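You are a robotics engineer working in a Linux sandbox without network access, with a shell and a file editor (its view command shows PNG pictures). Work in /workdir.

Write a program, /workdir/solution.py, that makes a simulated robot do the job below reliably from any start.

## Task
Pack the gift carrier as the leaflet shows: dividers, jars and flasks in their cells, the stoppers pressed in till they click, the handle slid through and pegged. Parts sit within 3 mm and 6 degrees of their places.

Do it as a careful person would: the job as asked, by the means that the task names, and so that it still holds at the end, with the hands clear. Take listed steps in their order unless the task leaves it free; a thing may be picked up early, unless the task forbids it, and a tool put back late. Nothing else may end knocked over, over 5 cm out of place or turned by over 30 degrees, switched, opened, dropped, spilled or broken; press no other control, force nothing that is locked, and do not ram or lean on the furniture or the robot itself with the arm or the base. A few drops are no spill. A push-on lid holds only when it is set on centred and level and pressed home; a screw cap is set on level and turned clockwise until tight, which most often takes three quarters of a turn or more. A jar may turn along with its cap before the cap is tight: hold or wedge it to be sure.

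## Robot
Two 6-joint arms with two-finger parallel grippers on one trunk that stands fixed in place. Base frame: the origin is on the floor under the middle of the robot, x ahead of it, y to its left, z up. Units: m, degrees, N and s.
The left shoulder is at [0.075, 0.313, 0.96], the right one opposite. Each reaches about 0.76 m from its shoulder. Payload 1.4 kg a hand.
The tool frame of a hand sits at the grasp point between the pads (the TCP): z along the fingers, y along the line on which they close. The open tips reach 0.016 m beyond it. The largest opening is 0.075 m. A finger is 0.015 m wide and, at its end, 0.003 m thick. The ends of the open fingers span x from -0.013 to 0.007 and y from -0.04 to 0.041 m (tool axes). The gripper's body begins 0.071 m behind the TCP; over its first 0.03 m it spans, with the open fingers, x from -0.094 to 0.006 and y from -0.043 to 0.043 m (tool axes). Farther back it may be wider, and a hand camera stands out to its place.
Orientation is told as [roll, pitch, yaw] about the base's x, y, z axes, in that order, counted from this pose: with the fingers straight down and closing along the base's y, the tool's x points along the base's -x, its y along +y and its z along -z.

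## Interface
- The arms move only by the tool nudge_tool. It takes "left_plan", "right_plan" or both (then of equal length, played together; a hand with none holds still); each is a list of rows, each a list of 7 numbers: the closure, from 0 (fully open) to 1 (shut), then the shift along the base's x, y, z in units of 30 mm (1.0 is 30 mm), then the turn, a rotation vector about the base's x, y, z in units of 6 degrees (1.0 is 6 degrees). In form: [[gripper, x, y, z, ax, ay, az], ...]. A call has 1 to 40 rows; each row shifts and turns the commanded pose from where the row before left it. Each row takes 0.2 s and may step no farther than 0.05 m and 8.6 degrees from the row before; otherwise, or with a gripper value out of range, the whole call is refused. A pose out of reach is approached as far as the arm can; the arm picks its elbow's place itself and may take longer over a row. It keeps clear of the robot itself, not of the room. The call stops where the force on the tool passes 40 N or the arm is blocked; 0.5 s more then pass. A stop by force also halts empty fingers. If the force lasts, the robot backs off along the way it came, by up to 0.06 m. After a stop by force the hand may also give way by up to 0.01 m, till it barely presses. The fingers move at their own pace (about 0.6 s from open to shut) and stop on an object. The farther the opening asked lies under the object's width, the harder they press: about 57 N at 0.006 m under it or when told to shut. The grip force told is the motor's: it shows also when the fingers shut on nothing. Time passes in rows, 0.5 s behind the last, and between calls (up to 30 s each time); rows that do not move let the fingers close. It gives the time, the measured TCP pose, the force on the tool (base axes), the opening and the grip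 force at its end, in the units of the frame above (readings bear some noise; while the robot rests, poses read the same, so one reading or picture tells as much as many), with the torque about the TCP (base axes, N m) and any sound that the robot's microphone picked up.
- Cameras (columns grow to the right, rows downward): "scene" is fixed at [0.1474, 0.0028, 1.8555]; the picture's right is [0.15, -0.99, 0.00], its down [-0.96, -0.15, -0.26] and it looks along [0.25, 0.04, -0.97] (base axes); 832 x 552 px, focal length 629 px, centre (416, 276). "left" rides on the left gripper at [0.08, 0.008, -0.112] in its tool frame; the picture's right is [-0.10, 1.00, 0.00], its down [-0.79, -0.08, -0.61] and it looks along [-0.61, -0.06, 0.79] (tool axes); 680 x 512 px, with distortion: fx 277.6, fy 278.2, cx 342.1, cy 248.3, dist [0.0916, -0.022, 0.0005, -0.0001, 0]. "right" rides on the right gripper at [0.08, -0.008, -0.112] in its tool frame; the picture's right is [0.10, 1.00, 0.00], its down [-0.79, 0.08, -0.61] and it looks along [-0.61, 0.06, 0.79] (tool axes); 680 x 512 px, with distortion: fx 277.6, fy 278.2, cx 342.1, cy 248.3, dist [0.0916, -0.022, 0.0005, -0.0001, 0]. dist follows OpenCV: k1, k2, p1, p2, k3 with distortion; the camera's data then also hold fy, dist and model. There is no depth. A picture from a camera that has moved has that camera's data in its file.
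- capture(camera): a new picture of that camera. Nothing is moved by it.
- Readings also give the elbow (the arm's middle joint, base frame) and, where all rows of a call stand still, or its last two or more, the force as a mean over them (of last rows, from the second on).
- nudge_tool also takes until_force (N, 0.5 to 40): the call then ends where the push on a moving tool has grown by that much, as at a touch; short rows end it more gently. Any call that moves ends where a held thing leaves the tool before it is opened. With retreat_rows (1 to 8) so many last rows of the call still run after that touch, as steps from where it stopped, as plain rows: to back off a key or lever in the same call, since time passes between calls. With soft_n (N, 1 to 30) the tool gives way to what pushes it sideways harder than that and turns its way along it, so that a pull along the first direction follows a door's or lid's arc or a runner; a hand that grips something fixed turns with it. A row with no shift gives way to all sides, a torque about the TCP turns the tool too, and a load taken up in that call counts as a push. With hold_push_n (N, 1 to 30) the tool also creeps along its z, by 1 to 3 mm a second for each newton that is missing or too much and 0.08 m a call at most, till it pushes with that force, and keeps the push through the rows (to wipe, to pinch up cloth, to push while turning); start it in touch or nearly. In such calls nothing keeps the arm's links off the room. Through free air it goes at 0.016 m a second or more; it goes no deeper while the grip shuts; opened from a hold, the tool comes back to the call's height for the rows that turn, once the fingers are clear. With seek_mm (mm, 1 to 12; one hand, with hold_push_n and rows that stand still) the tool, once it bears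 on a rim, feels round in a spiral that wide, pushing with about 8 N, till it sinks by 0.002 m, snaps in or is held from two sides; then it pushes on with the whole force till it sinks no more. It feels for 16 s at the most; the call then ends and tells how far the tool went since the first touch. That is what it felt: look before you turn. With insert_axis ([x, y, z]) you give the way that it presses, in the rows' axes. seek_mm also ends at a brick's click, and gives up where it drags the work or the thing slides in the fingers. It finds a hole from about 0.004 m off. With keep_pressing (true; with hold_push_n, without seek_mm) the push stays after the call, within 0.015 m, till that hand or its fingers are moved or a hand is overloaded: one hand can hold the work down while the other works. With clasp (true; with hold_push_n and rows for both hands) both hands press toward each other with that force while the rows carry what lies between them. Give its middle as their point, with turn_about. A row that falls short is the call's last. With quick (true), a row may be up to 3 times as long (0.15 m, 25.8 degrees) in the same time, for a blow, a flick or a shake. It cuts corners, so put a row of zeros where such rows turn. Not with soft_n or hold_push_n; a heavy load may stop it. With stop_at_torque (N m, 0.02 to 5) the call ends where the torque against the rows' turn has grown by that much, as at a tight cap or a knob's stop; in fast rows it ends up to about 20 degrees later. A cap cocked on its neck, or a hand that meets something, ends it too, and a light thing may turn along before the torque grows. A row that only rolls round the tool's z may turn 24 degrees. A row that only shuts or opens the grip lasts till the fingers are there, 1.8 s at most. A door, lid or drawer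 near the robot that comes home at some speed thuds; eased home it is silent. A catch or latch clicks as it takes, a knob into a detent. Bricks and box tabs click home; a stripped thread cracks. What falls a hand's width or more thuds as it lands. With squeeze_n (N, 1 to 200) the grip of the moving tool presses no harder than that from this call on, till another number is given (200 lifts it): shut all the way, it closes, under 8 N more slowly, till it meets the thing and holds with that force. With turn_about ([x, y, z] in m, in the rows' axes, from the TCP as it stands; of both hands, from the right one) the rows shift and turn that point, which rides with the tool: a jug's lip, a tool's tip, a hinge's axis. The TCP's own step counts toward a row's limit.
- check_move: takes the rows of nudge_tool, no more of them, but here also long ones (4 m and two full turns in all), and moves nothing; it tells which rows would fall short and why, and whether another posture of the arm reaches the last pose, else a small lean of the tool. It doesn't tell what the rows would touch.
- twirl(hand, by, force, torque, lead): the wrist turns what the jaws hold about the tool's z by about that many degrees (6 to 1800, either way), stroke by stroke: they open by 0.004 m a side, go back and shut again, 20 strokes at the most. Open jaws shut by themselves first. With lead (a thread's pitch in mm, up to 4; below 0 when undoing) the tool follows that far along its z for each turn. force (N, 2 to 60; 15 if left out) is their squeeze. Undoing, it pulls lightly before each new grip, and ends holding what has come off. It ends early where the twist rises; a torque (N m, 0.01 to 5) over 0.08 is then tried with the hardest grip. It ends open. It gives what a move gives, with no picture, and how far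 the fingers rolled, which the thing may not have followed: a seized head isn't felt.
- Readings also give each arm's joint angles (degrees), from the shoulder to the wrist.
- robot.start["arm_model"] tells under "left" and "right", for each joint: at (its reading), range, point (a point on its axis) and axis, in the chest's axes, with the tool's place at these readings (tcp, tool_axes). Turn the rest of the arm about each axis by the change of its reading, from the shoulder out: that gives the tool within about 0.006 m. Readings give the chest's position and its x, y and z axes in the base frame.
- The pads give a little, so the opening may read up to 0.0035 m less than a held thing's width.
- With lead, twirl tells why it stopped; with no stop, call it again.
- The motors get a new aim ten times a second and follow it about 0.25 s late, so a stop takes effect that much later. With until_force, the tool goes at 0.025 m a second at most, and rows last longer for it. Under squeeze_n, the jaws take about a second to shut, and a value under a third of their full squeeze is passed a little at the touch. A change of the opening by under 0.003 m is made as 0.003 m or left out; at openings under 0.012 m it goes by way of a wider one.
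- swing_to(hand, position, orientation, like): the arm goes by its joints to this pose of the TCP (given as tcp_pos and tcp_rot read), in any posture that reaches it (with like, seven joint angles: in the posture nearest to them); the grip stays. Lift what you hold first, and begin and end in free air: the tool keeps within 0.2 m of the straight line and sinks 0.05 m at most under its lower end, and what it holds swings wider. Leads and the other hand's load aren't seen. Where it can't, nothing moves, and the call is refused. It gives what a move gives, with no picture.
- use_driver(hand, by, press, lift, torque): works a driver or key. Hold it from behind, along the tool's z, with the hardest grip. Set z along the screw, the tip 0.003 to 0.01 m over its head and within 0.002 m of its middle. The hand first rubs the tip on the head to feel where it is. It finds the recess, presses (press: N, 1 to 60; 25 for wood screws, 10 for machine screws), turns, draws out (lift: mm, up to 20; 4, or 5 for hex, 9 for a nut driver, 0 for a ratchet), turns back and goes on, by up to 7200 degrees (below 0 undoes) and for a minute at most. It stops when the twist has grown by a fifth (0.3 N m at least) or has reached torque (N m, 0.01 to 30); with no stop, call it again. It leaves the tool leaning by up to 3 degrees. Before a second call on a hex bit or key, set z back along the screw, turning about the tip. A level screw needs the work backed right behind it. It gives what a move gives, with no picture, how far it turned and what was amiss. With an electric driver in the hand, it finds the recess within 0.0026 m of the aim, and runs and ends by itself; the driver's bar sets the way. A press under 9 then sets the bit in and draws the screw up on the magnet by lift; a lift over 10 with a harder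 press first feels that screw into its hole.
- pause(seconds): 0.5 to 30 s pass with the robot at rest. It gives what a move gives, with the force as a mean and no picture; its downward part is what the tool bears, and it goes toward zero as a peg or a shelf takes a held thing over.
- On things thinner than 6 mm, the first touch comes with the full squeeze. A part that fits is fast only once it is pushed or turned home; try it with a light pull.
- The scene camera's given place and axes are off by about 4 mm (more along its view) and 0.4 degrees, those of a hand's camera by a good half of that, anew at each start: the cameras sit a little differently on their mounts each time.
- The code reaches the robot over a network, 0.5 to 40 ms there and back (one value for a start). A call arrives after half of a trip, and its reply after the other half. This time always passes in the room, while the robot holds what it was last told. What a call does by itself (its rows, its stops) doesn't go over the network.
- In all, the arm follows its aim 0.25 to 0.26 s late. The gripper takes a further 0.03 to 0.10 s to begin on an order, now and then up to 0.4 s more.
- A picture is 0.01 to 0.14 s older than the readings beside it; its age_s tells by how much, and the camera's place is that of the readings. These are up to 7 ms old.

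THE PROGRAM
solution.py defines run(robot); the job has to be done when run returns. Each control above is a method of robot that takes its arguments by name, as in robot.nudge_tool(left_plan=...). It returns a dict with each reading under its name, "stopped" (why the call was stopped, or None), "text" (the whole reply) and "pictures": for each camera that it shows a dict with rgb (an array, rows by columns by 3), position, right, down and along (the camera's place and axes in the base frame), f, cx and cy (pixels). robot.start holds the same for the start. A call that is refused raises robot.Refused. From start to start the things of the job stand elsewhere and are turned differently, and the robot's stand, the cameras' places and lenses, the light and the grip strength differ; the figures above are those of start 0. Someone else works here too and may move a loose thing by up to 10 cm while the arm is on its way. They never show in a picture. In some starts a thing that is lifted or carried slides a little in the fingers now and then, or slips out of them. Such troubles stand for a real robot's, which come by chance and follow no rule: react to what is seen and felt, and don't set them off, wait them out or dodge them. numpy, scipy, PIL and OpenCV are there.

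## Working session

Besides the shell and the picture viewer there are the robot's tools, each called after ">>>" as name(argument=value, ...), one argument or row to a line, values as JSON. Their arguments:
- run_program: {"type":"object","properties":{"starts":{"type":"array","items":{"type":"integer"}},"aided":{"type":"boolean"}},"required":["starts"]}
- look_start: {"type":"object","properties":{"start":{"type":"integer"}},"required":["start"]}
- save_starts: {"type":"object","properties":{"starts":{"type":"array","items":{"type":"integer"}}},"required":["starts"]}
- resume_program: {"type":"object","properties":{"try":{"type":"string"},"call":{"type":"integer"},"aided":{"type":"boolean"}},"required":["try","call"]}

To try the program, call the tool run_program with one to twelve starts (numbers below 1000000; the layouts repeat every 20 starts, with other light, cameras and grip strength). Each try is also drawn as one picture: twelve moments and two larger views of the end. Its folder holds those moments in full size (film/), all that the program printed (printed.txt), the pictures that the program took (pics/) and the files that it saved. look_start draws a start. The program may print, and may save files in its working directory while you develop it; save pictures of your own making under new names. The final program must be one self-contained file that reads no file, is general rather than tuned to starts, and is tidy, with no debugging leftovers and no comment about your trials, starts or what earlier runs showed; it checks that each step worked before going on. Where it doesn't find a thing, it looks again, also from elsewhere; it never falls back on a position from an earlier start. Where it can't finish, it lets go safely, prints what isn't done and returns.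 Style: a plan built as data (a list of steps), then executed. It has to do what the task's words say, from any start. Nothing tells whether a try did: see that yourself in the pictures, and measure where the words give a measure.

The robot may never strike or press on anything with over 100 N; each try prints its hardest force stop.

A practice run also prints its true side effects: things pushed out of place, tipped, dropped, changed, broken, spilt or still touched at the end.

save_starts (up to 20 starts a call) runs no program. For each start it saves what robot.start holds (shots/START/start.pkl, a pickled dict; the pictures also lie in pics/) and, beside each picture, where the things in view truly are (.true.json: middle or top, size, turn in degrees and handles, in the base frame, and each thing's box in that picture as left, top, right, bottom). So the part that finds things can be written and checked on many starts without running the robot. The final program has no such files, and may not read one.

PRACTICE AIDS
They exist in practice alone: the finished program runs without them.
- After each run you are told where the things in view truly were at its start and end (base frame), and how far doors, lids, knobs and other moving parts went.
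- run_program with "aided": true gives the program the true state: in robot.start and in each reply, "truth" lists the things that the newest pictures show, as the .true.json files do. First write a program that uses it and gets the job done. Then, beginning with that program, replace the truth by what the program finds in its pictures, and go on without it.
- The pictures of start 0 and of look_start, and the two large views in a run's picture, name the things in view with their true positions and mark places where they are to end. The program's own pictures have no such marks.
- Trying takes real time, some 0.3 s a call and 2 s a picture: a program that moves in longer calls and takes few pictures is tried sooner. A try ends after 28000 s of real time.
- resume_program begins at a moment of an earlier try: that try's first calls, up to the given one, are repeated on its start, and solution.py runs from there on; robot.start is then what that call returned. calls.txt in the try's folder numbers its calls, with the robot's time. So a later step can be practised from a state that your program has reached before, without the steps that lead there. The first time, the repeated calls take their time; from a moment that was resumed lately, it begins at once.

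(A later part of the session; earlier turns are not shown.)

```bash
cd /workdir && cat src/a_base.py src/h_arm.py
```

```text
"""Packs the gift carrier as its leaflet shows.

The arms read their poses some degrees off, so the program first calibrates them from their own
cameras. It then finds every part by matching its outline in several pictures, and works through
PLAN. Lengths are in metres and angles in radians; poses are 4x4 matrices in the base frame.
"""
import collections
import contextlib
import copy
import itertools

import cv2
import numpy as np
from scipy import sparse
from scipy.sparse.csgraph import connected_components, dijkstra
from scipy.spatial.transform import Rotation

MM = 0.001
DEG = np.pi / 180
EX, EY, EZ = np.eye(3)
DOWN = np.diag([-1.0, 1.0, -1.0])
SIDES = {"left": 1, "right": -1}
TABLE = 0.760
BOARD = 0.770


class Trouble(Exception):
    """An action did not work out; the step that it belongs to may be tried again."""


class Lost(Trouble):
    """A thing is not where it was thought to be."""


class NoWay(Trouble):
    """No free way or grip has been found for a hand."""


class Blocked(Trouble):
    """Something holds a hand back."""


# ---------------------------------------------------------------- geometry

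def dot(a, b):
    return np.einsum("...i,...i", a, b)


def norm(v):
    return np.sqrt(dot(v, v))


def unit(v):
    v = np.asarray(v, float)
    return v / (norm(v)[..., None] + 1e-12)


def wrap(angle):
    return (angle + np.pi) % (2 * np.pi) - np.pi


def turn(vector):
    return Rotation.from_rotvec(np.reshape(vector, (-1, 3))).as_matrix().reshape(*np.shape(vector), 3)


def pose(R=np.eye(3), p=(0, 0, 0)):
    R, p = np.asarray(R, float), np.asarray(p, float)
    T = np.zeros(np.broadcast_shapes(R.shape[:-2], p.shape[:-1]) + (4, 4))
    T[..., :3, :3], T[..., :3, 3], T[..., 3, 3] = R, p, 1
    return T


def inverse(T):
    R = np.swapaxes(T[..., :3, :3], -1, -2)
    return pose(R, -(R @ T[..., :3, 3:])[..., 0])


def carry(T, points):
    """The points of a body that has pose T, or each of a stack of poses."""
    return points @ np.swapaxes(T[..., :3, :3], -1, -2) + T[..., None, :3, 3]


def moved(T, shift):
    return pose(T[..., :3, :3], T[..., :3, 3] + shift)


def step_to(A, B):
    """The shift and the turn, in base axes, that lead from pose A to pose B."""
    shift, spin = B[..., :3, 3] - A[..., :3, 3], B[..., :3, :3] @ np.swapaxes(A[..., :3, :3], -1, -2)
    return np.concatenate([shift, Rotation.from_matrix(spin.reshape(-1, 3, 3)).as_rotvec().reshape(shift.shape)], -1)


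def stepped(T, step):
    return pose(turn(step[..., 3:]) @ T[..., :3, :3], T[..., :3, 3] + step[..., :3])


def angle_between(a, b):
    return np.arccos(np.clip(dot(unit(a), unit(b)), -1, 1))


def heading(v):
    return np.arctan2(v[..., 1], v[..., 0])


def squared_up(R):
    U, _, V = np.linalg.svd(R)
    return U @ V


# ---------------------------------------------------------------- moving an arm

ROOM = 20 * MM
FIRM, HARDEST = 16, 34
JOINT_COST = np.array([0.45, 0.4, 0.3, 0.2, 0.17, 0.12])


def expect(stopped, what):
    if stopped:
        raise Trouble(f"{what}: {stopped}")


class Route:
    """The search for a free way to some joint angles. Near its ends it may be as tight as they are."""

    def __init__(self, arm, goal, opening):
        self.arm, self.opening, self.solids, self.care = arm, opening, arm.rig.obstacles(arm), 1
        self.load = carry(arm.grip, arm.held.kind.skin) if arm.held else ()
        self.ends = np.array([arm.q, goal])
        self.places, self.spare = arm.chain.place(self.ends), arm.clearance(self.ends, self.solids, opening, self.load) - 1 * MM

    def lean(self, q):
        """How far a vessel in the hand is from upright."""
        arm = self.arm
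        return angle_between((arm.chain.place(q) @ arm.grip)[:, :3, 2], EZ) if arm.held and arm.held.kind.filled else 0 * q[:, 0]

    def free(self, q):
        apart = step_to(self.places[:, None], self.arm.chain.place(q))
        need = np.min(self.spare[:, None] + self.care * (0.2 * norm(apart[..., :3]) + 0.015 * norm(apart[..., 3:])), axis=0)
        clear = self.arm.clearance(q, self.solids, self.opening, self.load) > np.minimum(need, self.care * ROOM)
        return clear & (self.lean(q) < self.lean(self.ends).max() + 18 * DEG)

    def passable(self, starts, ends):
        """For pairs of joint angles: whether the straight way from one to the other is free."""
        starts, steps = np.broadcast_arrays(starts, ends - starts)
        lengths, clear, parts = norm(steps * JOINT_COST), np.ones(len(steps), bool), 1
        while (clear & (lengths > 0.008 * parts)).any():
            todo = clear & (lengths > 0.008 * parts)
            q = starts[todo] + steps[todo] * (np.arange(parts)[:, None, None] + 0.5) / parts
            clear[todo] = self.free(q.reshape(-1, 6)).reshape(parts, -1).all(axis=0)
            parts *= 2
        return clear

    def waypoints(self, count, spread):
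        """Free joint angles, drawn from round about both ends and the way between them."""
        chain, draw, (start, goal) = self.arm.chain, self.arm.rig.draw, self.ends
        blend, size = np.clip(draw.uniform(-0.7, 1.7, (1000, 1)), 0, 1), draw.uniform(size=(1000, 1))
        detours = size * draw.normal([-0.02, 0, 0.09, 0, 0, 0], [0.06, 0.06, 0.07, 0.1, 0.1, 0.3], (1000, 6))
        q = chain.solve(stepped(chain.place(start + blend * (goal - start)), detours))
        q = q + spread * size * draw.normal(size=q.shape) * (draw.uniform(size=size.shape) < 0.7)
        q = q[chain.slack(q) > 3 * DEG]
        return q[self.free(q)][:count]

    def find(self):
        start, goal = self.ends
        if self.arm.chain.slack(goal) < 0 or self.spare[1] < -8 * MM:
            raise NoWay(f"the {self.arm.side} arm cannot get there")
        if self.passable(start, goal[None])[0]:
            return self.ends
        for count, spread, self.care in ((50, 0, 1), (120, 0.2, 1), (150, 0.45, 0.7), (150, 0.8, 0.5), (200, 0.1, 0.3), (200, 0.5, 0.1)):
            q = self.waypoints(count, spread)
            first, last = (np.r_[end[None], q[self.passable(end, q)]] for end in self.ends)
            paths = np.stack(np.broadcast_arrays(start, first[:, None], last, goal), -2).reshape(-1, 4, 6)
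            lengths = norm(np.diff(paths, axis=1) * JOINT_COST)
            order = np.argsort(np.sum(lengths + 0.03 * (lengths > 0), axis=1))
            order = np.r_[order[:60], order[60::len(order) // 500 + 1]]
            for batch in np.array_split(order, len(order) // 30 + 1):
                for k in batch[self.passable(paths[batch, 1], paths[batch, 2])]:
                    return paths[k, np.r_[True, lengths[k] > 0]]
        raise NoWay(f"no free way for the {self.arm.side} arm")


class Arm:
    """An arm with its hand. `goal` is the true pose that it is sent to, and `lead` what its soft joints need on top."""

    def __init__(self, rig, side):
        self.rig, self.side = rig, side
        self.chain = Chain(rig.reply, side)
        self.body, self.hand = hand_solids(side), hand_balls(side)
        self.aim, self.lead = self.read, np.zeros(6)
        self.closure = 0.0
        self.held = self.grip = self.seat = None
        self.offsets = []
        self.refuge, self.failures = None, 0

    def reading(self, name):
        return self.rig.reply[f"{self.side}_{name}"]

    @property
    def read(self):
        return pose(Rotation.from_euler("xyz", self.reading("tcp_rot"), degrees=True).as_matrix() @ DOWN, self.reading("tcp_pos"))

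    @property
    def q(self):
        return self.chain.true_angles(self.read)

    @property
    def T(self):
        return self.chain.place(self.q)

    @property
    def goal(self):
        return self.chain.place(self.chain.true_angles(stepped(self.aim, -self.lead)))

    @property
    def opening(self):
        return self.reading("opening")

    def grasps(self, width):
        return self.opening > 1 * MM and abs(self.opening - width) < 4 * MM

    def links(self, q):
        """Both ends and the radius of the upper arm, the forearm and the two parts of the wrist."""
        _, points, axes = self.chain.frames(q)
        shoulder, elbow, bend, wrist = np.moveaxis(points[..., 1:5, :], -2, 0)
        across = axes[..., 4, :]
        ends = [(shoulder, elbow), (elbow, bend), (bend, wrist + 0.05 * across), (wrist, wrist + 0.07 * across)]
        return [(*np.moveaxis(carry(self.chain.stand, np.stack(pair, -2)), -2, 0), radius)
                for pair, radius in zip(ends, (0.05, 0.048, 0.042, 0.038))]

    def solids(self, q):
        fingers = sum((box((back, front), (s * self.opening / 2 / MM, s * (self.opening / 2 / MM + thick)), (z, ahead))
                       for (ahead, *_), (z, front, back, thick) in zip(FINGER, FINGER[1:]) for s in (1, -1)), Solids())
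        return sum((rod(*link) for link in self.links(q)), (self.body + fingers).at(self.chain.place(q)))

    def pieces(self, T, opening):
        """The hand, its camera and the arm as convex sets of points, for what they cover in a picture."""
        hand = [carry(T, piece) for piece in finger_pieces(opening) + self.body.skins(0.02)]
        return hand + [rod(*link).skins(0.04)[0] for link in self.links(self.chain.solve(T))]

    def balls(self, q, opening, load=()):
        """Middles and radii of balls that fill the arm at a stack of joint angles; `load` are points that ride with the tool."""
        middles, radii, spread = self.hand
        T, load = self.chain.place(q), np.reshape(load, (-1, 3))
        points, radii = [carry(T, middles + np.multiply.outer(opening, spread)), carry(T, load)], [radii, np.zeros(len(load))]
        for (a, b, radius), count in zip(self.links(q)[1:], (7, 3, 3)):
            points.append(np.linspace(a, b, count, axis=-2))
            radii.append(np.full(count, radius))
        return np.concatenate(points, -2), np.concatenate(radii)

    def clearance(self, q, solids, opening, load=()):
        return solids.gap(*self.balls(q, opening, load)).min(axis=-1)

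    def send(self, aims, rest=0):
        """Commands a run of poses, as they are read, and tells why the call was stopped, if it was."""
        aims = np.array([self.aim, *aims] + [[self.aim, *aims][-1]] * rest)
        rows = np.c_[np.full(len(aims) - 1, self.closure), step_to(aims[:-1], aims[1:]) / np.repeat([30 * MM, 6 * DEG], 3)]
        for first in range(0, len(rows), 40):
            self.rig.reply = self.rig.robot.nudge_tool(**{f"{self.side}_plan": rows[first:first + 40].tolist()})
            self.aim = aims[first:first + 41][-1]
            stopped = self.rig.reply["stopped"] or ("out of reach" if "out of reach" in self.rig.reply["text"] else None)
            if self.held:
                self.rig.table.put(self.held, self.T @ self.grip)
                self.held.clicked |= "snap" in self.rig.reply["text"]
            if stopped:
                self.aim, self.lead = self.read, np.zeros(6)
                return stopped
        return None

    def paced(self, poses, pace):
        """Poses along a finely sampled path, one for each row, that start and end gently."""
        steps = step_to(poses[:-1], poses[1:])
        along = np.r_[0, np.cumsum(np.maximum(norm(steps[:, :3]), 0.3 * norm(steps[:, 3:])) + 1e-9)]
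        count = int(along[-1] / pace + 1.9)
        speeds = np.minimum(1, 0.4 * np.minimum(np.arange(count) + 1, count - np.arange(count)))
        while along[-1] / speeds.sum() * speeds.max() > pace:
            speeds = np.insert(speeds, len(speeds) // 2, min(1, speeds.max() + 0.2))
        at = np.interp(np.cumsum(speeds) / speeds.sum() * along[-1], along, np.arange(len(along)))
        whole = np.minimum(at.astype(int), len(steps) - 1)
        return list(stepped(poses[whole], steps[whole] * (at - whole)[:, None]))

    def line(self, *targets, pace=12 * MM, rest=1):
        """Moves the tool in straight lines through true poses."""
        aims = []
        for a, b in zip((self.goal, *targets), targets):
            q = self.chain.solve(stepped(a, step_to(a, b) * np.linspace(0, 1, 12)[:, None]))
            if self.chain.slack(q).min() <= -2 * DEG:
                raise NoWay("the way leads out of reach")
            aims += self.paced(stepped(self.chain.as_read(q), self.lead), pace)
        return self.send(aims, rest)

    def steer(self, goal, point, way, gains, give):
        """Changes the lead by shares of what a point of the tool misses its goal by: along the way, aside and in turn."""
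        T = self.T
        miss, spin = (carry(goal, point[None]) - carry(T, point[None]))[0], gains[2] * step_to(T, goal)[3:]
        aside = miss - way * (miss @ way)
        change = gains[0] * way * (miss @ way) + gains[1] * unit(aside) * max(norm(aside) - give, 0)
        self.lead = self.lead + np.r_[change - np.cross(spin, T[:3, :3] @ point), spin]
        return miss @ way

    def creep(self, goals, point=np.zeros(3), give=0.0):
        """Takes a point that rides with the tool along a row of poses, a call for each, making up for the joints' friction.

        Where the point is guided by what it touches, it may `give` sideways by so much.
        """
        for goal in goals:
            way = unit((carry(goal, point[None]) - carry(self.goal, point[None]))[0])
            expect(self.line(goal, pace=8 * MM, rest=0), f"the {self.side} arm was stopped")
            lag = self.steer(goal, point, way, (0.5, 0.65, 0 if give else 0.3), give)
            if self.reading("ft_force") @ way < -FIRM or lag > 6.5 * MM or norm(self.lead[:3]) > 18 * MM:
                raise Blocked(f"the {self.side} hand is held up")

    def press(self, goal, point, way):
        """Pushes harder and harder, keeping a point of the tool in line, till the held thing snaps home; then eases off."""
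        aims, lead = [], self.lead
        while not self.held.clicked and self.reading("ft_force") @ way > -HARDEST and len(aims) < 20:
            aims.append(self.aim)
            self.lead = self.lead + np.r_[3 * MM * way, 0, 0, 0]
            if self.line(goal, rest=0):
                return self.relax()
            self.steer(goal, point, way, (0, 0.9, 0.6), 0)
        self.lead = lead
        return self.send(aims[::-1], rest=1)

    def relax(self):
        """Stops pressing on whatever the hand touches."""
        self.lead = np.zeros(6)
        return self.line(self.T, rest=0)

    def open_to(self, opening):
        self.closure = float(np.clip(1 - opening / OPEN, 0, 1))
        return self.send([], rest=2)

    def travel(self, goal, opening=None, rest=2):
        """Goes to true joint angles round all that is known to stand in the way, setting the opening meanwhile."""
        widest = max(self.opening, opening or 0)
        path = Route(self, goal, widest).find()
        if opening is not None:
            self.closure = 1 - opening / OPEN
        self.lead, self.refuge = np.zeros(6), None
        aims = []
        for a, b in zip(path, path[1:]):
            poses = stepped(self.chain.as_read(np.linspace(a, b, 40)), self.lead)
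            aims += self.paced(poses if aims else np.r_[self.aim[None], poses[1:]], (28 if self.held else 40) * MM)
        expect(self.send(aims, rest), f"the {self.side} arm was stopped on its way")
```

```bash
cd /workdir && cat src/m_skill.py
```

```text
# ---------------------------------------------------------------- handling things

LEAD_IN = 24 * MM


def strides(start, end, longest):
    """Distances from start down to end, in strides that grow shorter towards the end."""
    marks, stride = [end], 4 * MM
    while marks[-1] + 1.3 * stride < start:
        marks.append(marks[-1] + stride)
        stride = min(stride + (len(marks) > 3) * 3 * MM, longest)
    return marks[::-1]


def pick(rig, arm, thing, grip, hold):
    """Looks at a thing from close by and takes hold of it."""
    kind, width = thing.kind, thing.kind.widths[grip]
    rig.park(rig.other(arm))
    on_thing = inverse(thing.T) @ hold.T @ kind.grips[grip]
    arm.travel(arm.chain.solve(backed(thing.T @ on_thing, BACK_OFF)), min(width + 2 * hold.play, OPEN))
    locate(rig, thing, [rig.look(arm.side)])
    arm.refuge = arm.T
    arm.creep([backed(thing.T @ on_thing, distance * MM) for distance in (34, 25, 17, 10, 4, 0)])
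    arm.open_to(0)
    if not arm.grasps(width):
        arm.open_to(min(width + 2 * hold.play, OPEN))
        raise Lost(f"the fingers missed the {kind.name}")
    thing.T = thing.T @ on_thing @ inverse(kind.grips[grip])
    arm.held, arm.failures = thing, 0
    arm.grip = arm.seat = inverse(kind.grips[grip])
    thing.step = thing.host = None


def take(rig, thing, way_out, goal):
    """Takes hold of a thing for the first leg of its way to a goal; gives the arm and where that leg ends."""
    arm, grip, hold, stand = first_leg(rig, thing, way_out, goal)
    alike = norm(step_to(thing.kind.grips, thing.kind.grips[grip]) / np.repeat([20 * MM, 30 * DEG], 3))
    try:
        pick(rig, arm, thing, grip, hold)
    except Trouble:
        thing.handicap[list(SIDES).index(arm.side)] += 2 * np.exp(-alike ** 2)
        raise
    return arm, stand


def let_go(arm, play):
    arm.held = arm.refuge = None
    arm.open_to(min(arm.opening + 2 * play + 1 * MM, OPEN))
    arm.line(backed(arm.goal, BACK_OFF), rest=2)


def best_hold(rig, arm, stand):
    for daring in (0, 3 * MM):
        hold = holds(rig, arm, arm.held, stand, inverse(arm.grip)[None], np.array([arm.opening]), daring)[0]
        if np.isfinite(hold.cost):
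            break
    return hold


def hover(rig, arm, stand):
    hold = best_hold(rig, arm, stand)
    if not np.isfinite(hold.cost):
        raise NoWay(f"the {arm.held.kind.name} cannot be set down as it lies in the hand")
    arm.travel(arm.chain.solve(stand.lift(hold.T, arm.side) @ hold.T @ inverse(arm.grip)))
    arm.refuge = arm.T
    return hold


def put_down(rig, arm, stand):
    thing = arm.held
    hold = hover(rig, arm, stand)
    with contextlib.suppress(Lost):
        gauge(rig, arm, [rig.look(arm.side)])
    tool, middle = hold.T @ inverse(arm.grip), carry(arm.grip, thing.kind.middle[None])[0]
    try:
        arm.creep([moved(tool, height * MM * EZ) for height in (24, 15, 8, 3)], middle)
        arm.creep([moved(tool, -1 * MM * EZ)], middle, 1 * MM)
    except Blocked:
        arm.relax()
    let_go(arm, hold.play)
    rig.table.put(thing, hold.T)
    locate(rig, thing, [rig.look(arm.side)])


def set_aside(rig, arm):
    """Puts the held thing down wherever that is easiest."""
    rig.park(rig.other(arm))
    stands = [(toll + best_hold(rig, arm, stand).cost, stand) for stand, toll in stopovers(rig, arm.held)]
    if not stands:
        raise NoWay(f"there is no room for the {arm.held.kind.name}")
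    put_down(rig, arm, min(stands, key=lambda each: each[0])[1])


def fetch(rig, thing, way_out, goal):
    """Takes a thing in a grip in which it can be brought to its goal, putting it down on the way if need be."""
    for _ in range(4):
        arm, stand = take(rig, thing, way_out, goal)
        expect(arm.line(moved(arm.goal, way_out)), f"lifting the {thing.kind.name}")
        if stand is goal:
            return arm
        put_down(rig, arm, stand)
    raise NoWay(f"no good grip on the {thing.kind.name}")


def watch(rig, arm, focus, ahead):
    """Has the other hand's camera look at some points, from beyond the poses `ahead` of the busy arm."""
    watcher = rig.other(arm)
    busy = sum((arm.solids(q) for q in arm.chain.solve(ahead) if np.isfinite(q).all()), arm.solids(arm.q))
    screens = rig.table.screens(arm.held) + arm.solids(arm.chain.solve(ahead[0]))
    watcher.travel(vantage(rig, watcher, focus, ahead[0][:3, 1], rig.surroundings() + busy, screens), OPEN)


def both_views(rig, arm):
    views = [rig.look(arm.side), rig.look(rig.other(arm).side)]
    anchor(rig, views)
    return views


class Insertion:
    """Brings a held thing from the far end of a stand's way to its seat; distances are counted back from there."""

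    def __init__(self, rig, arm, step, stand):
        self.rig, self.arm, self.step, self.thing = rig, arm, step, arm.held
        self.hold, self.swing = hover(rig, arm, stand), stand.swing
        kind, R = step.kind, stand.T[:3, :3].T @ self.hold.T[:3, :3]
        self.twin, self.out = pose(R, kind.middle - R @ kind.middle), rig.table.carrier.T[:3, :3] @ unit(step.way)
        self.short, self.at = (self.hold.T @ inverse(self.twin) - stand.T)[:3, 3] @ self.out, norm(stand.way)
        depth = kind.skin @ self.hold.T[:3, :3].T @ self.out
        self.front, self.tip = kind.skin[depth < depth.min() + 25 * MM], kind.skin[depth < depth.min() + 1 * MM].mean(axis=0)

    def place(self, distance):
        return moved(self.step.place(self.rig.table) @ self.twin, self.out * distance)

    def tool(self, distance):
        return self.place(distance) @ inverse(self.arm.grip)

    @property
    def point(self):
        """The thing's tip in the tool's frame."""
        return carry(self.arm.grip, self.tip[None])[0]

    def offset(self):
        """How far the thing's tip is from its seat along the way, and how far it is off the way."""
        miss = (carry(self.thing.T, self.tip[None]) - carry(self.place(0), self.tip[None]))[0]
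        return miss @ self.out, norm(np.cross(miss, self.out))

    def advance(self, end, give=0.0):
        self.arm.creep([self.tool(distance) for distance in strides(self.at, end, 14 * MM)], self.point, give)
        self.at = end

    def watch(self):
        ahead = np.array([self.tool(self.at), self.tool((self.at + self.short) / 2), self.tool(self.short),
                          backed(self.tool(self.short), BACK_OFF)])
        watch(self.rig, self.arm, carry(self.place(self.at - 10 * MM), self.front), ahead)

    def see_host(self, views):
        if self.step.on:
            locate(self.rig, self.step.host(self.rig.table), views, 0.7, 0.3, 0.2)

    def check(self):
        views = both_views(self.rig, self.arm)
        self.see_host(views)
        gauge(self.rig, self.arm, views)

    def swing_in(self):
        hinge = pose(p=self.place(self.at)[:3, 3])
        turns = [hinge @ pose(turn(EZ * angle * DEG * SIDES[self.arm.side])) @ inverse(hinge) for angle in (23, 16, 11, 7, 3, 0)]
        self.arm.creep([each @ self.tool(self.at) for each in turns], self.point)
        self.check()

    def pass_through(self, narrow):
        """Stops just before a narrow place, and goes on if the tip is in line with it; else it draws back and tries anew."""
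        for _ in range(6):
            try:
                self.advance(max(narrow + 3 * MM, -0.7 * MM))
                if self.offset()[1] < self.step.within:
                    return self.advance(max(narrow - 7 * MM, self.short - 1 * MM), 1 * MM)
            except Blocked:
                self.arm.relax()
            self.at = narrow + LEAD_IN
            expect(self.arm.line(self.tool(self.at), rest=2), f"drawing back the {self.step.kind.name}")
            self.check()
        raise Blocked(f"the {self.step.kind.name} does not go in")

    def lower(self):
        for _ in range(4):
            if abs(self.offset()[0] - self.short) > 1.3 * MM:
                self.advance(self.short - 0.7 * MM, 1 * MM)

    def press(self):
        self.advance(2 * MM, 1 * MM)
        self.arm.press(self.tool(1 * MM), self.point, -self.out)

    def centre(self):
        self.advance(0, 1 * MM)
        self.check()
        for _ in range(6):
            if abs(self.offset()[0]) > 0.8 * MM:
                self.arm.lead = self.arm.lead - np.r_[0.7 * self.offset()[0] * self.out, 0, 0, 0]
                self.arm.line(self.tool(0), rest=0)

    def perform(self):
        rig, arm, step, thing = self.rig, self.arm, self.step, self.thing
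        self.watch()
        self.check()
        if self.swing:
            self.swing_in()
        for narrow in [narrow for narrow in step.narrows if narrow + LEAD_IN < self.at + 1 * MM]:
            if self.at > narrow + LEAD_IN + 1 * MM:
                self.advance(narrow + LEAD_IN, 1 * MM)
                if step.kind.shape is HANDLE:
                    self.watch()
                self.check()
            self.pass_through(narrow)
        step.ending(self)
        let_go(arm, self.hold.play)
        rig.table.put(thing, self.place(0))
        with contextlib.suppress(Lost if thing.clicked else ()):
            views = both_views(rig, arm)
            self.see_host(views)
            locate(rig, thing, views, 1.5, 3, 1)
        step.claim(rig.table, thing)
        rig.park(rig.other(arm))
```

```bash
cd /workdir && cat src/n_job.py src/l_sight.py
```

```text
# ---------------------------------------------------------------- the steps of the job

class Survey:
    """Looks over the table, and finds anew whatever is not where it was."""

    name, attempts = "finding the parts", 14

    def done(self, rig):
        return rig.surveyed and rig.table.carrier

    def ready(self, rig):
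        return True

    def perform(self, rig):
        views = rig.tour()
        if rig.table is None:
            rig.calibrate(views)
        table = rig.table
        kinds = [KINDS["carrier"]] if rig.holder else KINDS.values()
        for thing in [thing for thing in table.things if thing.kind in kinds and not thing.step]:
            try:
                locate(rig, thing, best_views(thing.kind, thing.T, views, table.screens(thing), 8))
            except Lost:
                table.lose(thing)
        for kind in kinds:
            steps = [step for step in PACKING if step.kind is kind and step.host(table) and not step.part(table)]
            table.search(kind, views, [step.place(table) for step in steps if table.lost])
            for step, thing in itertools.product(steps, table.of(kind)):
                if norm(thing.T[:3, 3] - step.place(table)[:3, 3]) < 12 * MM:
                    step.claim(table, thing)
        rig.surveyed = rig.tried[self] > 2 or all(len(table.of(kind)) == CONTENTS.get(kind.name, 1) for kind in kinds)


class DrawNear:
    """Slides the carrier to where both arms reach it well."""

    name, attempts = "drawing the carrier near", 3

    def done(self, rig):
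        table = rig.table
        return table and table.carrier and norm(table.carrier.T[:2, 3] - table.berth) < 25 * MM

    def ready(self, rig):
        return rig.table and rig.table.carrier and not rig.holder

    def perform(self, rig):
        table, carrier = rig.table, rig.table.carrier
        carrier.T = carrier.twin_near(pose(turn(-90 * DEG * EZ)))
        berth = berth_for_carrier(rig, carrier)
        if berth is not None:
            arm, _ = take(rig, carrier, 1 * MM * EZ, Stand(berth, 1 * MM * EZ))
            try:
                expect(arm.line(berth @ inverse(carrier.twin_near(berth)) @ arm.goal, pace=8 * MM, rest=2), "sliding the carrier")
            finally:
                let_go(arm, 5 * MM)
                carrier.T = carrier.twin_near(berth)
                table.put(carrier, pose(turn(EZ * heading(carrier.T[:3, 0])), np.r_[carrier.T[:2, 3], TABLE]))
            locate(rig, carrier, [rig.look(arm.side), rig.look("scene")], 3, 0.1, 0.02)
        table.berth = carrier.T[:2, 3]


class Pack:
    """Packs one part. Its `seat` and its `way` out are given in the carrier's frame, in millimetres.

    Before the `narrows`, which lie at these distances from the seat, it has to be `within` so much of its line.
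    It sits `on` the part of an earlier step, or else in the carrier itself. `ending` is what brings it home.
    """

    attempts = 7

    def __init__(self, name, seat, way, narrows, ending=Insertion.lower, within=1.5, yaw=0, on=None, short=(), swing=0):
        self.name, self.kind = f"the {name} at {seat[0]:g} mm from the carrier's middle", KINDS[name]
        self.seat, self.way = pose(turn(EZ * yaw * DEG), np.array(seat) * MM), np.array(way) * MM
        self.narrows, self.within = [each * MM for each in narrows], within * MM
        self.ending, self.on, self.short, self.swing = ending, on, short, swing

    def part(self, table):
        return next((thing for thing in table.things if thing.step is self), None)

    def host(self, table):
        return self.on.part(table) if self.on else table.carrier

    def place(self, table):
        """Where the part has to end."""
        if not self.on:
            return table.carrier.T @ self.seat
        return self.host(table).twin_near(self.on.place(table)) @ inverse(self.on.seat) @ self.seat

    def claim(self, table, thing):
        """Notes that a thing is in. A stopper that has clicked shows best where its flask stands."""
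        thing.step, thing.host = self, self.host(table)
        if thing.clicked:
            thing.host.T = moved(thing.host.T, 0.7 * (thing.middle - thing.host.middle) * [1, 1, 0])

    def done(self, rig):
        thing = rig.table and self.part(rig.table)
        if not thing or self.ending is Insertion.press:
            return thing and thing.clicked
        place = self.place(rig.table)
        miss = norm(thing.middle - carry(place, self.kind.middle[None])[0])
        lean = angle_between(thing.twin_near(place)[:3, 2], place[:3, 2])
        return miss < (3.0 if thing.refits > 1 else 2.2) * MM and lean < 5 * DEG

    def ready(self, rig):
        thing = rig.table and self.part(rig.table)
        return rig.table and self.host(rig.table) and not (thing and thing.refits > 3)

    def perform(self, rig):
        table, arm = rig.table, rig.holder
        if arm and (arm.held.kind is not self.kind or arm.failures % 4 == 3 and self.kind.tint is not CARD):
            set_aside(rig, arm)
        thing, R = self.part(table), table.carrier.T[:3, :3]
        if thing:
            thing.refits += 1
            back = 0.5 * MM if self.ending is Insertion.centre else self.narrows[-1] + LEAD_IN
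            stand = Stand(self.place(table), R @ unit(self.way) * back, short=self.short)
            arm = fetch(rig, thing, stand.way, stand)
        else:
            stand = Stand(self.place(table), R @ self.way, short=self.short, swing=self.swing)
            arm = rig.holder or fetch(rig, self.next_part(table), 40 * MM * EZ, stand)
        Insertion(rig, arm, self, stand).perform()

    def next_part(self, table):
        loose = [thing for thing in table.of(self.kind) if not thing.step]
        if not loose:
            raise Lost(f"no {self.kind.name} is in sight")
        return min(loose, key=lambda thing: thing.T[0, 3] + 0.1 * (thing.T[2, 2] < 0.9) + 0.1 * thing.handicap.max())


FLASKS = [Pack("flask", (x, 32.5, 5.5), (0, 0, 80), [56, -4]) for x in (65, 0, -65)]
BAR = Pack("handle", (0, 0, 141), (262, 0, 0), [238, 38], Insertion.centre)
PACKING = [
    Pack("long divider", (0, 0, 5.5), (0, 0, 68), [44], short=(15, 28), swing=32),
    *[Pack("short divider", (x, 0, 5.5), (0, 0, 80), [56], yaw=90, short=(12,)) for x in (-32.5, 32.5)],
    *FLASKS,
    *[Pack("stopper", (x, 32.5, 109.4), (0, 0, 35), [11], Insertion.press, 1.0, on=flask) for x, flask in zip((65, 0, -65), FLASKS)],
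    *[Pack(name, (x, -32.5, 5.5), (0, 0, 80), [56, -4]) for name, x in (("ajvar jar", -65), ("plum butter jar", 0), ("apricot jar", 65))],
    BAR,
    *[Pack("peg", (x, 0, 135), (0, 0, 48), [24], within=1.0, on=BAR, short=(7, 13)) for x in (-116, 116)]]
PLAN = [Survey(), DrawNear(), *PACKING]


# ---------------------------------------------------------------- working through the plan

def recover(rig, trouble):
    """Gets both hands clear after something has gone wrong."""
    print(f"Trying again: {trouble}")
    rig.surveyed &= isinstance(trouble, NoWay) or bool(rig.holder and isinstance(trouble, Blocked))
    for arm in sorted(rig.arms.values(), key=lambda arm: bool(arm.held or arm.refuge is not None)):
        with contextlib.suppress(Trouble, rig.robot.Refused):
            if arm.held:
                arm.failures += 1
                arm.open_to(0)
                if "left the tool" in str(trouble) or arm.opening < 1 * MM:
                    rig.table.lose(arm.held)
                    arm.held, rig.surveyed = None, False
            if arm.refuge is not None:
                arm.relax()
                arm.line(arm.refuge)
            if not arm.held:
                rig.park(arm)


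def next_step(rig):
    return next((step for step in PLAN if rig.tried[step] < step.attempts and not step.done(rig) and step.ready(rig)), None)


def attempt(rig, step):
    rig.tried[step] += 1
    try:
        step.perform(rig)
    except (Trouble, rig.robot.Refused) as trouble:
        recover(rig, trouble)


def withdraw(rig):
    """Sets down what is still held and takes the hands clear."""
    for arm in sorted(rig.arms.values(), key=lambda arm: not arm.held):
        for _ in range(3):
            try:
                if arm.held:
                    set_aside(rig, arm)
                rig.park(arm)
            except (Trouble, rig.robot.Refused) as trouble:
                recover(rig, trouble)


def run(robot):
    rig = Rig(robot)
    while step := next_step(rig):
        attempt(rig, step)
    withdraw(rig)
    undone = [step.name for step in PACKING if not step.done(rig)]
    print("Not done: " + "; ".join(undone) if undone else "The carrier is packed.")
# ---------------------------------------------------------------- keeping track of things

def best_fit(rig, thing, views, ways, wider):
    """The match of a thing near its known pose, or `wider` times as far off if that is clearly better."""
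    kind, screens = thing.kind, rig.table.screens(thing)
    near = fit(kind.shape, thing.T, views, ways, screens, (8, 4, 2))
    far = fit(kind.shape, thing.T, views, ways * wider, screens, (24, 12, 6, 3, 2), 1500)
    match = far if far.score > near.score + 0.05 else near
    if match.score < kind.sure - 0.17:
        raise Lost(f"the {kind.name} is not where it was")
    return match


def locate(rig, thing, views, shift=1.5, lift=0.7, tilt=None):
    """Updates the pose of a thing at rest."""
    spin = 50 / (thing.kind.radius / MM)
    ways = leeway(thing.kind, thing.T, shift, lift, spin / 2 if tilt is None else tilt, spin)
    rig.table.put(thing, best_fit(rig, thing, views, ways, 3).T)


def anchor(rig, views):
    """Updates the carrier's pose, and makes each view agree with it."""
    carrier = rig.table.carrier
    locate(rig, carrier, views, lift=0.1, tilt=0.02)
    for view in views:
        ways = freedom(1.2, 0.3)
        ways[:3] += np.cross(view.T[:3, 3] - carrier.T[:3, 3], ways[3:].T).T
        match = fit(CARRIER, carrier.T, [view], ways, rig.table.screens(carrier), (5, 3, 2))
        view.T = carrier.T @ inverse(match.T) @ view.T


def gauge(rig, arm, views):
    """Updates how the held thing lies in the hand, from the hand's own view and any others."""
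    thing, tool = arm.held, views[0].T @ inverse(arm.chain.mount)
    rig.table.put(thing, tool @ arm.seat)
    ways = freedom((1.5, 0.7, 1.5), (1, 2, 1), tool[:3, :3])
    if thing.kind.round:
        ways[3:] -= np.outer(thing.T[:3, 2], thing.T[:3, 2] @ ways[3:])
    ways[:3] += np.cross(carry(tool, 8 * MM * EZ[None])[0] - thing.T[:3, 3], ways[3:].T).T
    rig.table.put(thing, best_fit(rig, thing, views, ways, 3).T)
    arm.seat, arm.grip = inverse(tool) @ thing.T, inverse(arm.T) @ thing.T
```

```bash
cd /workdir && cat src/k_plan.py src/i_rig.py
```

```text
# ---------------------------------------------------------------- choosing grips

BACK_OFF = 45 * MM


class Stand:
    """A pose at which a thing is taken or left; it comes and goes along `way`.

    `choices` are the poses that will do for the hand, with the play of the open fingers on each side and a cost.
    A thing may be let go some millimetres `short` of its place, and a card may be taken `askew` by some degrees,
    for it gives in its rack. At the far end of its way it is turned by `swing` degrees.
    """

    def __init__(self, T, way, plays=(4.5,), short=(), askew=(), swing=0):
        self.T, self.way, self.swing = T, np.asarray(way, float), swing
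        hinge = pose(p=47 * MM * EZ)
        poses = ([T] + [moved(T, unit(way) * each * MM) for each in short]
                 + [T @ hinge @ pose(turn(EX * each * DEG)) @ inverse(hinge) for each in askew])
        self.choices = [(each, play * MM, rank + 0.5 * tight) for rank, each in enumerate(poses) for tight, play in enumerate(plays)]

    def lift(self, T, side):
        """The motion that takes a thing from one of the choices to the far end of its way."""
        return pose(turn(EZ * self.swing * SIDES[side] * DEG), self.T[:3, 3] + self.way) @ pose(p=-T[:3, 3])


class Hold:
    """A way to have the hand on a thing at a stand: the thing's pose, the fingers' play and what it costs."""

    def __init__(self, T, play, cost):
        self.T, self.play, self.cost = T, play, cost


def backed(tools, distance):
    return tools @ pose(p=-distance * EZ)


def comfort(arm, tools, widths, play, lift, around, own, daring):
    """What it costs an arm to have its hand at each of a stack of poses on a thing, which comes or goes by the motion `lift`.

    The hand has to be clear of the solids `around`, less `daring`, and of the thing's `own` while it is open.
    """
    far = lift @ tools
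    stages = [(tools, 0, around), (tools, play, around + own), (backed(tools, BACK_OFF / 2), play, around + own),
              (backed(tools, BACK_OFF), play, around + own), (far, 0, around)]
    way = (far - tools)[:, :3, 3]
    stages += [(moved(tools, way * share), 0, around) for share in np.linspace(0, 1, int(norm(way).min() / 0.025) + 2)[1:-1]]
    angles = np.array([arm.chain.solve(stage[0]) for stage in stages])
    slack = arm.chain.slack(angles).min(axis=0)
    off_axis = norm(arm.chain.frames(angles[0])[1][:, 4, :2] - arm.chain.base[:2])
    live = np.flatnonzero((slack > 2 * DEG) & (off_axis > 0.11))
    room, cost = np.full(len(tools), np.inf), np.full(len(tools), np.inf)
    for q, (_, spare, solids) in zip(angles, stages):
        if len(live):
            balls = arm.balls(q[live], np.minimum(widths[live] + 2 * spare, OPEN))
            room[live] = np.minimum(room[live], solids.gap(*balls, most=10 * MM).min(axis=-1))
            live = live[room[live] > -daring]
    cost[live] = (3 * np.exp(-room[live] / (2 * MM)) + 2 * np.exp(-slack[live] / (6 * DEG))
                  + 0.8 * angle_between(tools[live, :3, 2], -EZ) ** 2 + 0.3 * (angles[0, live, 4:] ** 2) @ [1, 0.3])
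    return cost


def holds(rig, arm, thing, stand, grips, widths, daring=0.0):
    """For each grip: the best way for an arm to have it on a thing at a stand."""
    kind, around = thing.kind, rig.surroundings(thing)
    best = [Hold(stand.T, 0, np.inf)] * len(grips)
    for T, play, price in stand.choices:
        tools = T @ kind.twins @ grips[:, None]
        costs = np.full(tools.shape[:2], np.inf)
        worth_it = (tools[..., 2, 2] < 0) & np.array([[hold.cost > price + 1.5] for hold in best])
        if worth_it.any():
            costs[worth_it] = price + comfort(arm, tools[worth_it], widths[np.nonzero(worth_it)[0]], play,
                                              stand.lift(T, arm.side), around, kind.shape.solids.at(T), daring)
        best = [Hold(T @ kind.twins[row.argmin()], play, row.min()) if row.min() < hold.cost else hold for hold, row in zip(best, costs)]
    return best


def free_spots(rig, thing, count):
    """Places on the table or a board, well apart, with room for a thing and a hand, and the room of each."""
    table, size = rig.table, thing.kind.radius
    solids = table.solids(thing) + table.fittings
    level = cv2.morphologyEx(np.uint8(table.ground < BOARD), cv2.MORPH_GRADIENT, np.ones((3, 3))) == 0
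    room, headroom = (
        cv2.distanceTransform(np.uint8(mask & (solids.gap(AREA + (table.ground + height)[..., None] * EZ, most=6 * MM) > 3 * MM)),
                              cv2.DIST_L2, 5) * CELL for mask, height in ((table.open & level, 6 * MM), (table.open, 36 * MM)))
    reach = np.array([np.abs(norm(AREA[..., :2] - arm.chain.base[:2]) - 0.37) for arm in rig.arms.values()])
    worth = np.where(room > min(size, 30 * MM) + 6 * MM, np.minimum(room, size + 15 * MM) + 0.7 * np.minimum(headroom, 0.11), -9)
    for number in range(count):
        cell = np.unravel_index(np.argmax(worth - 0.3 * [*reach, *[reach.max(axis=0)] * 2][number % 4]), worth.shape)
        if worth[cell] > 0:
            yield AREA[cell] + table.ground[cell] * EZ, room[cell]
        worth[norm(AREA - AREA[cell]) < size + 40 * MM] = -9


def stopovers(rig, thing):
    """Stands at which a thing can be put down to be taken anew, each with a cost."""
    kind = thing.kind
    table, solids = rig.table, rig.table.solids(thing) + rig.table.fittings
    for place, room in free_spots(rig, thing, 8):
        for rest in kind.stopovers:
            upright = kind.round and rest[2, 2] > 0.9
            for yaw in [0] if upright else np.arange(0, 360 if kind.round else 180, 30) * DEG:
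                T = pose(turn(yaw * EZ), place) @ moved(rest, -carry(rest, kind.middle[None])[0] * [1, 1, 0])
                under = cell_of(carry(T, kind.core))
                if (table.open[under] & (table.ground[under] == place[2])).all() and solids.gap(carry(T, kind.skin) + 5 * MM * EZ).min() > 4 * MM:
                    yield Stand(T, 35 * MM * EZ), 2 + 4 * (kind.filled and not upright) + 2 * np.exp(-room / (40 * MM))


def first_leg(rig, thing, way_out, goal):
    """The arm, the grip, the hold and the next stand on the cheapest way to bring a thing to its goal."""
    kind, arms = thing.kind, list(rig.arms.values())
    askew = np.array([5, 10, 15]) * np.sign(thing.T[0, 1]) if kind.tint is CARD and thing.T[2, 2] > 0.9 and not thing.step else ()
    here = Stand(thing.T, way_out, (7.5, 3.5), askew=askew)
    for daring in (0, 3 * MM):
        stands, tolls, found = [here, goal], [0, 0], []
        for more in ([], stopovers(rig, thing))[:1 if thing.step or kind.tint is CARD or kind.shape is CARRIER else 2]:
            for stand, toll in more:
                stands.append(stand)
                tolls.append(toll)
            found += [[holds(rig, arm, thing, stand, kind.grips, kind.widths, daring) for arm in arms] for stand in stands[len(found):]]
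            costs = np.array([[[hold.cost for hold in row] for row in rows] for rows in found])
            costs[0] += thing.handicap
            legs = np.array([(costs + cost + kind.costs).min(axis=(1, 2)) + toll + 0.1 for cost, toll in zip(costs, tolls)])
            total, before = dijkstra(legs, indices=1, return_predecessors=True)
            if total[0] < 8 or not np.isfinite(costs[0]).any():
                break
        if before[0] >= 0:
            arm, grip = np.unravel_index((costs[0] + costs[before[0]] + kind.costs).argmin(), costs.shape[1:])
            return arms[arm], grip, found[0][arm][grip], stands[before[0]]
    raise NoWay(f"no way to handle the {kind.name}")


def vantage(rig, arm, points, across, solids, screens):
    """Joint angles from which a hand's camera sees the points well, looking along the axis `across` if it can."""
    count, draw, centre = 20000, rig.draw, points.mean(axis=0)
    bearing, rise, roll, pitch = draw.uniform([-180, 8, -180, -28], [180, 70, 180, 4], (count, 4)).T[..., None] * DEG
    distance = draw.uniform(0.16, 0.42, (count, 1))
    along_ray = turn(bearing * EZ) @ turn((np.pi / 2 + rise) * EY) @ turn(roll * EZ)
    cameras = pose(along_ray @ turn(pitch * EX), centre - distance * along_ray[..., 2])
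    q = arm.chain.solve(cameras @ inverse(arm.chain.mount))
    worth = (0.25 + np.abs(along_ray[..., 2] @ across) ** 2) / distance[:, 0] - 0.5 * norm(np.nan_to_num(q - arm.q) * JOINT_COST)
    live = np.flatnonzero((arm.chain.slack(q) > 5 * DEG) & (norm(arm.chain.frames(q)[1][:, 4, :2] - arm.chain.base[:2]) > 0.12))
    batches = np.array_split(live[np.argsort(-worth[live])], len(live) // 300 + 1)
    live = list(itertools.islice((k for batch in batches for k in batch[arm.clearance(q[batch], solids, OPEN) > 1.4 * ROOM]), 80))
    if not len(live):
        raise NoWay(f"the {arm.side} camera cannot get a view")
    return q[max(live, key=lambda k: worth[k] * (1 - screens.hides(points, cameras[k, :3, 3]).mean()) ** 2)]


def berth_for_carrier(rig, carrier):
    """The pose, square and near the robot, to which the carrier can be slid, or its own if that is as good."""
    table = rig.table
    around = table.solids(carrier) + table.fittings
    outline = carrier.kind.skin[(carrier.kind.skin[:, 2] < 30 * MM) & (np.abs(carrier.kind.skin[:, :2]) > [0.1, 0.07]).any(axis=1)]
    x, y, yaw = np.meshgrid(np.arange(0.30, 0.5, 0.01), carrier.T[1, 3] + np.arange(-0.06, 0.061, 0.006), np.arange(-105, -74, 5) * DEG)
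    poses = np.r_[carrier.T[None], pose(turn(yaw.reshape(-1, 1) * EZ), np.c_[x.ravel(), y.ravel(), np.full(x.size, TABLE)])]
    poses = poses[(poses[:, 0, 3] > table.edge + 0.088) | (np.arange(len(poses)) == 0)]
    gaps = around.gap(carry(poses, outline[::3])).min(axis=1)
    cost = (((poses[:, 0, 3] - 0.36) / 0.04) ** 2 + (poses[:, 1, 3] / 0.15) ** 2 + ((heading(poses[:, :3, 0]) / DEG + 90) / 8) ** 2
            + 6 * np.exp(-gaps / (8 * MM)))
    cost[0] -= 1.5
    for k in np.argsort(cost):
        passed = stepped(carrier.T, step_to(carrier.T, poses[k]) * np.linspace(0, 1, 12)[:, None])
        if k == 0 or around.gap(carry(passed, outline)).min() > min(6 * MM, gaps[0] - 2 * MM):
            return poses[k] if k else None


# ---------------------------------------------------------------- the robot in its room

STATIONS = np.array([
    [37, -89, 77, 94, -6, 37], [35, -55, 44, 93, -35, -105], [62, -80, 93, 85, -36, -79], [37, -111, 125, 76, -54, -98],
    [-25, -118, 102, 92, 10, 60], [-43, -108, 114, 41, -4, -95], [-14, -97, 90, 85, -2, -26], [-10, -73, 68, 91, 9, -38],
    [-34, -57, 45, 86, 9, -101], [-39, -58, 48, 88, 2, 107], [-34, -77, 92, 77, 63, 98], [34, -72, 67, 75, -3, 104]]) * DEG
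TRUNK = box((-400, 145), (-420, 420), (0, 925)) + box((-400, 120), (-120, 120), (0, 1100))
UNSEEN_ROOM = box((-400, 2000), (-2000, 2000), (0, 945)) + box((610, 2000), (-2000, 2000), (0, 1100))


class Rig:
    """The robot with what it knows of its surroundings."""

    def __init__(self, robot):
        self.robot, self.reply = robot, robot.start
        self.draw = np.random.default_rng(0)
        self.arms = {side: Arm(self, side) for side in SIDES}
        self.table = None
        self.overhead = None
        self.surveyed, self.tried = False, collections.Counter()

    @property
    def holder(self):
        return next((arm for arm in self.arms.values() if arm.held), None)

    def other(self, arm):
        return next(each for each in self.arms.values() if each is not arm)

    def surroundings(self, *but):
        return TRUNK + (self.table.room + self.table.solids(*but) if self.table else UNSEEN_ROOM)

    def obstacles(self, arm):
        other = self.other(arm)
        return self.surroundings(arm.held) + other.solids(other.q)

    def station(self, arm, number=0):
        """Joint angles from which a hand's camera sees the table; the first of them is out of the way."""
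        s = SIDES[arm.side]
        return STATIONS[number] * [s, 1, 1, 1, s, s]

    def look(self, name):
        view = View(name, self.robot.capture(camera=name)["pictures"][name],
                    {side: (arm.read, arm.opening) for side, arm in self.arms.items()})
        if name in self.arms:
            arm = self.arms[name]
            read = view.T @ inverse(arm.chain.given_mount)
            arm.offsets.append(step_to(read, arm.read))
            view.hands[name] = stepped(read, np.median(arm.offsets, axis=0)), arm.opening
            view.T = arm.chain.camera(view.hands[name][0])
        elif self.overhead is not None:
            view.T = self.overhead
        self.mask(view)
        return view

    def mask(self, view):
        pieces = []
        for side, arm in self.arms.items():
            read, opening = view.hands[side]
            if side == view.name:
                pieces += arm.pieces(view.T @ inverse(arm.chain.mount), opening)[:-6]
            else:
                pieces += arm.pieces(arm.chain.place(arm.chain.true_angles(read)), opening)
        view.cover(pieces)

    def tour(self):
        """Pictures of the table from above and from the stations of each free arm; later tours vary the stations."""
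        views, arms = [], [arm for arm in self.arms.values() if not arm.held]
        for arm in arms:
            self.park(arm)
        for arm in arms:
            for number in [*range(1, len(STATIONS)), 0]:
                variation = self.draw.uniform(-1, 1, 6) * [5, 1, 1, 4, 6, 8] * DEG * bool(self.table and number)
                with contextlib.suppress(NoWay):
                    arm.travel(self.station(arm, number) + variation, OPEN if number % 2 == 0 else 0.0)
                    views.append(self.look(arm.side))
        return views + [self.look("scene")]

    def calibrate(self, views):
        """Works out the errors of the arms and cameras from the views of a tour, and with them the table."""
        chains = {side: arm.chain for side, arm in self.arms.items()}
        seats = {side: camera_seat(chain, [view for view in views if view.name == side]) for side, chain in chains.items()}
        for side, chain in chains.items():
            chain.errors = np.r_[ERROR_MEAN[:12], seats[side][0], np.zeros(6)]
        for view in views[:-1]:
            view.T = chains[view.name].camera(view.hands[view.name][0])
            self.mask(view)
        calibration = Calibration(chains, views, seats)
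        calibration.adjust([30, 30, 20, 10, 10, 5, 5, 3, 2, 2, 1, 1, 0.7, 0.7, 0.5])
        green = tint_map(views, GREEN, AREA + BOARD * EZ)
        boards = [[shape, find_board(shape, side, views, green).T, BOARD] for shape, side in ((GLASS_BOARD, 1), (CARD_BOARD, -1))]
        calibration.adjust([4, 4, 3, 3, 2, 2, 1.5, 1.5, 1, 1, 1, 1], boards)
        for view in views:
            self.mask(view)
        self.overhead = views[-1].T
        self.table = Table(views, [T for _, T, _ in boards], calibration.points[calibration.sure])

    def park(self, arm):
        if norm(arm.q - self.station(arm)) > 10 * DEG:
            arm.travel(self.station(arm), OPEN, rest=0)
```

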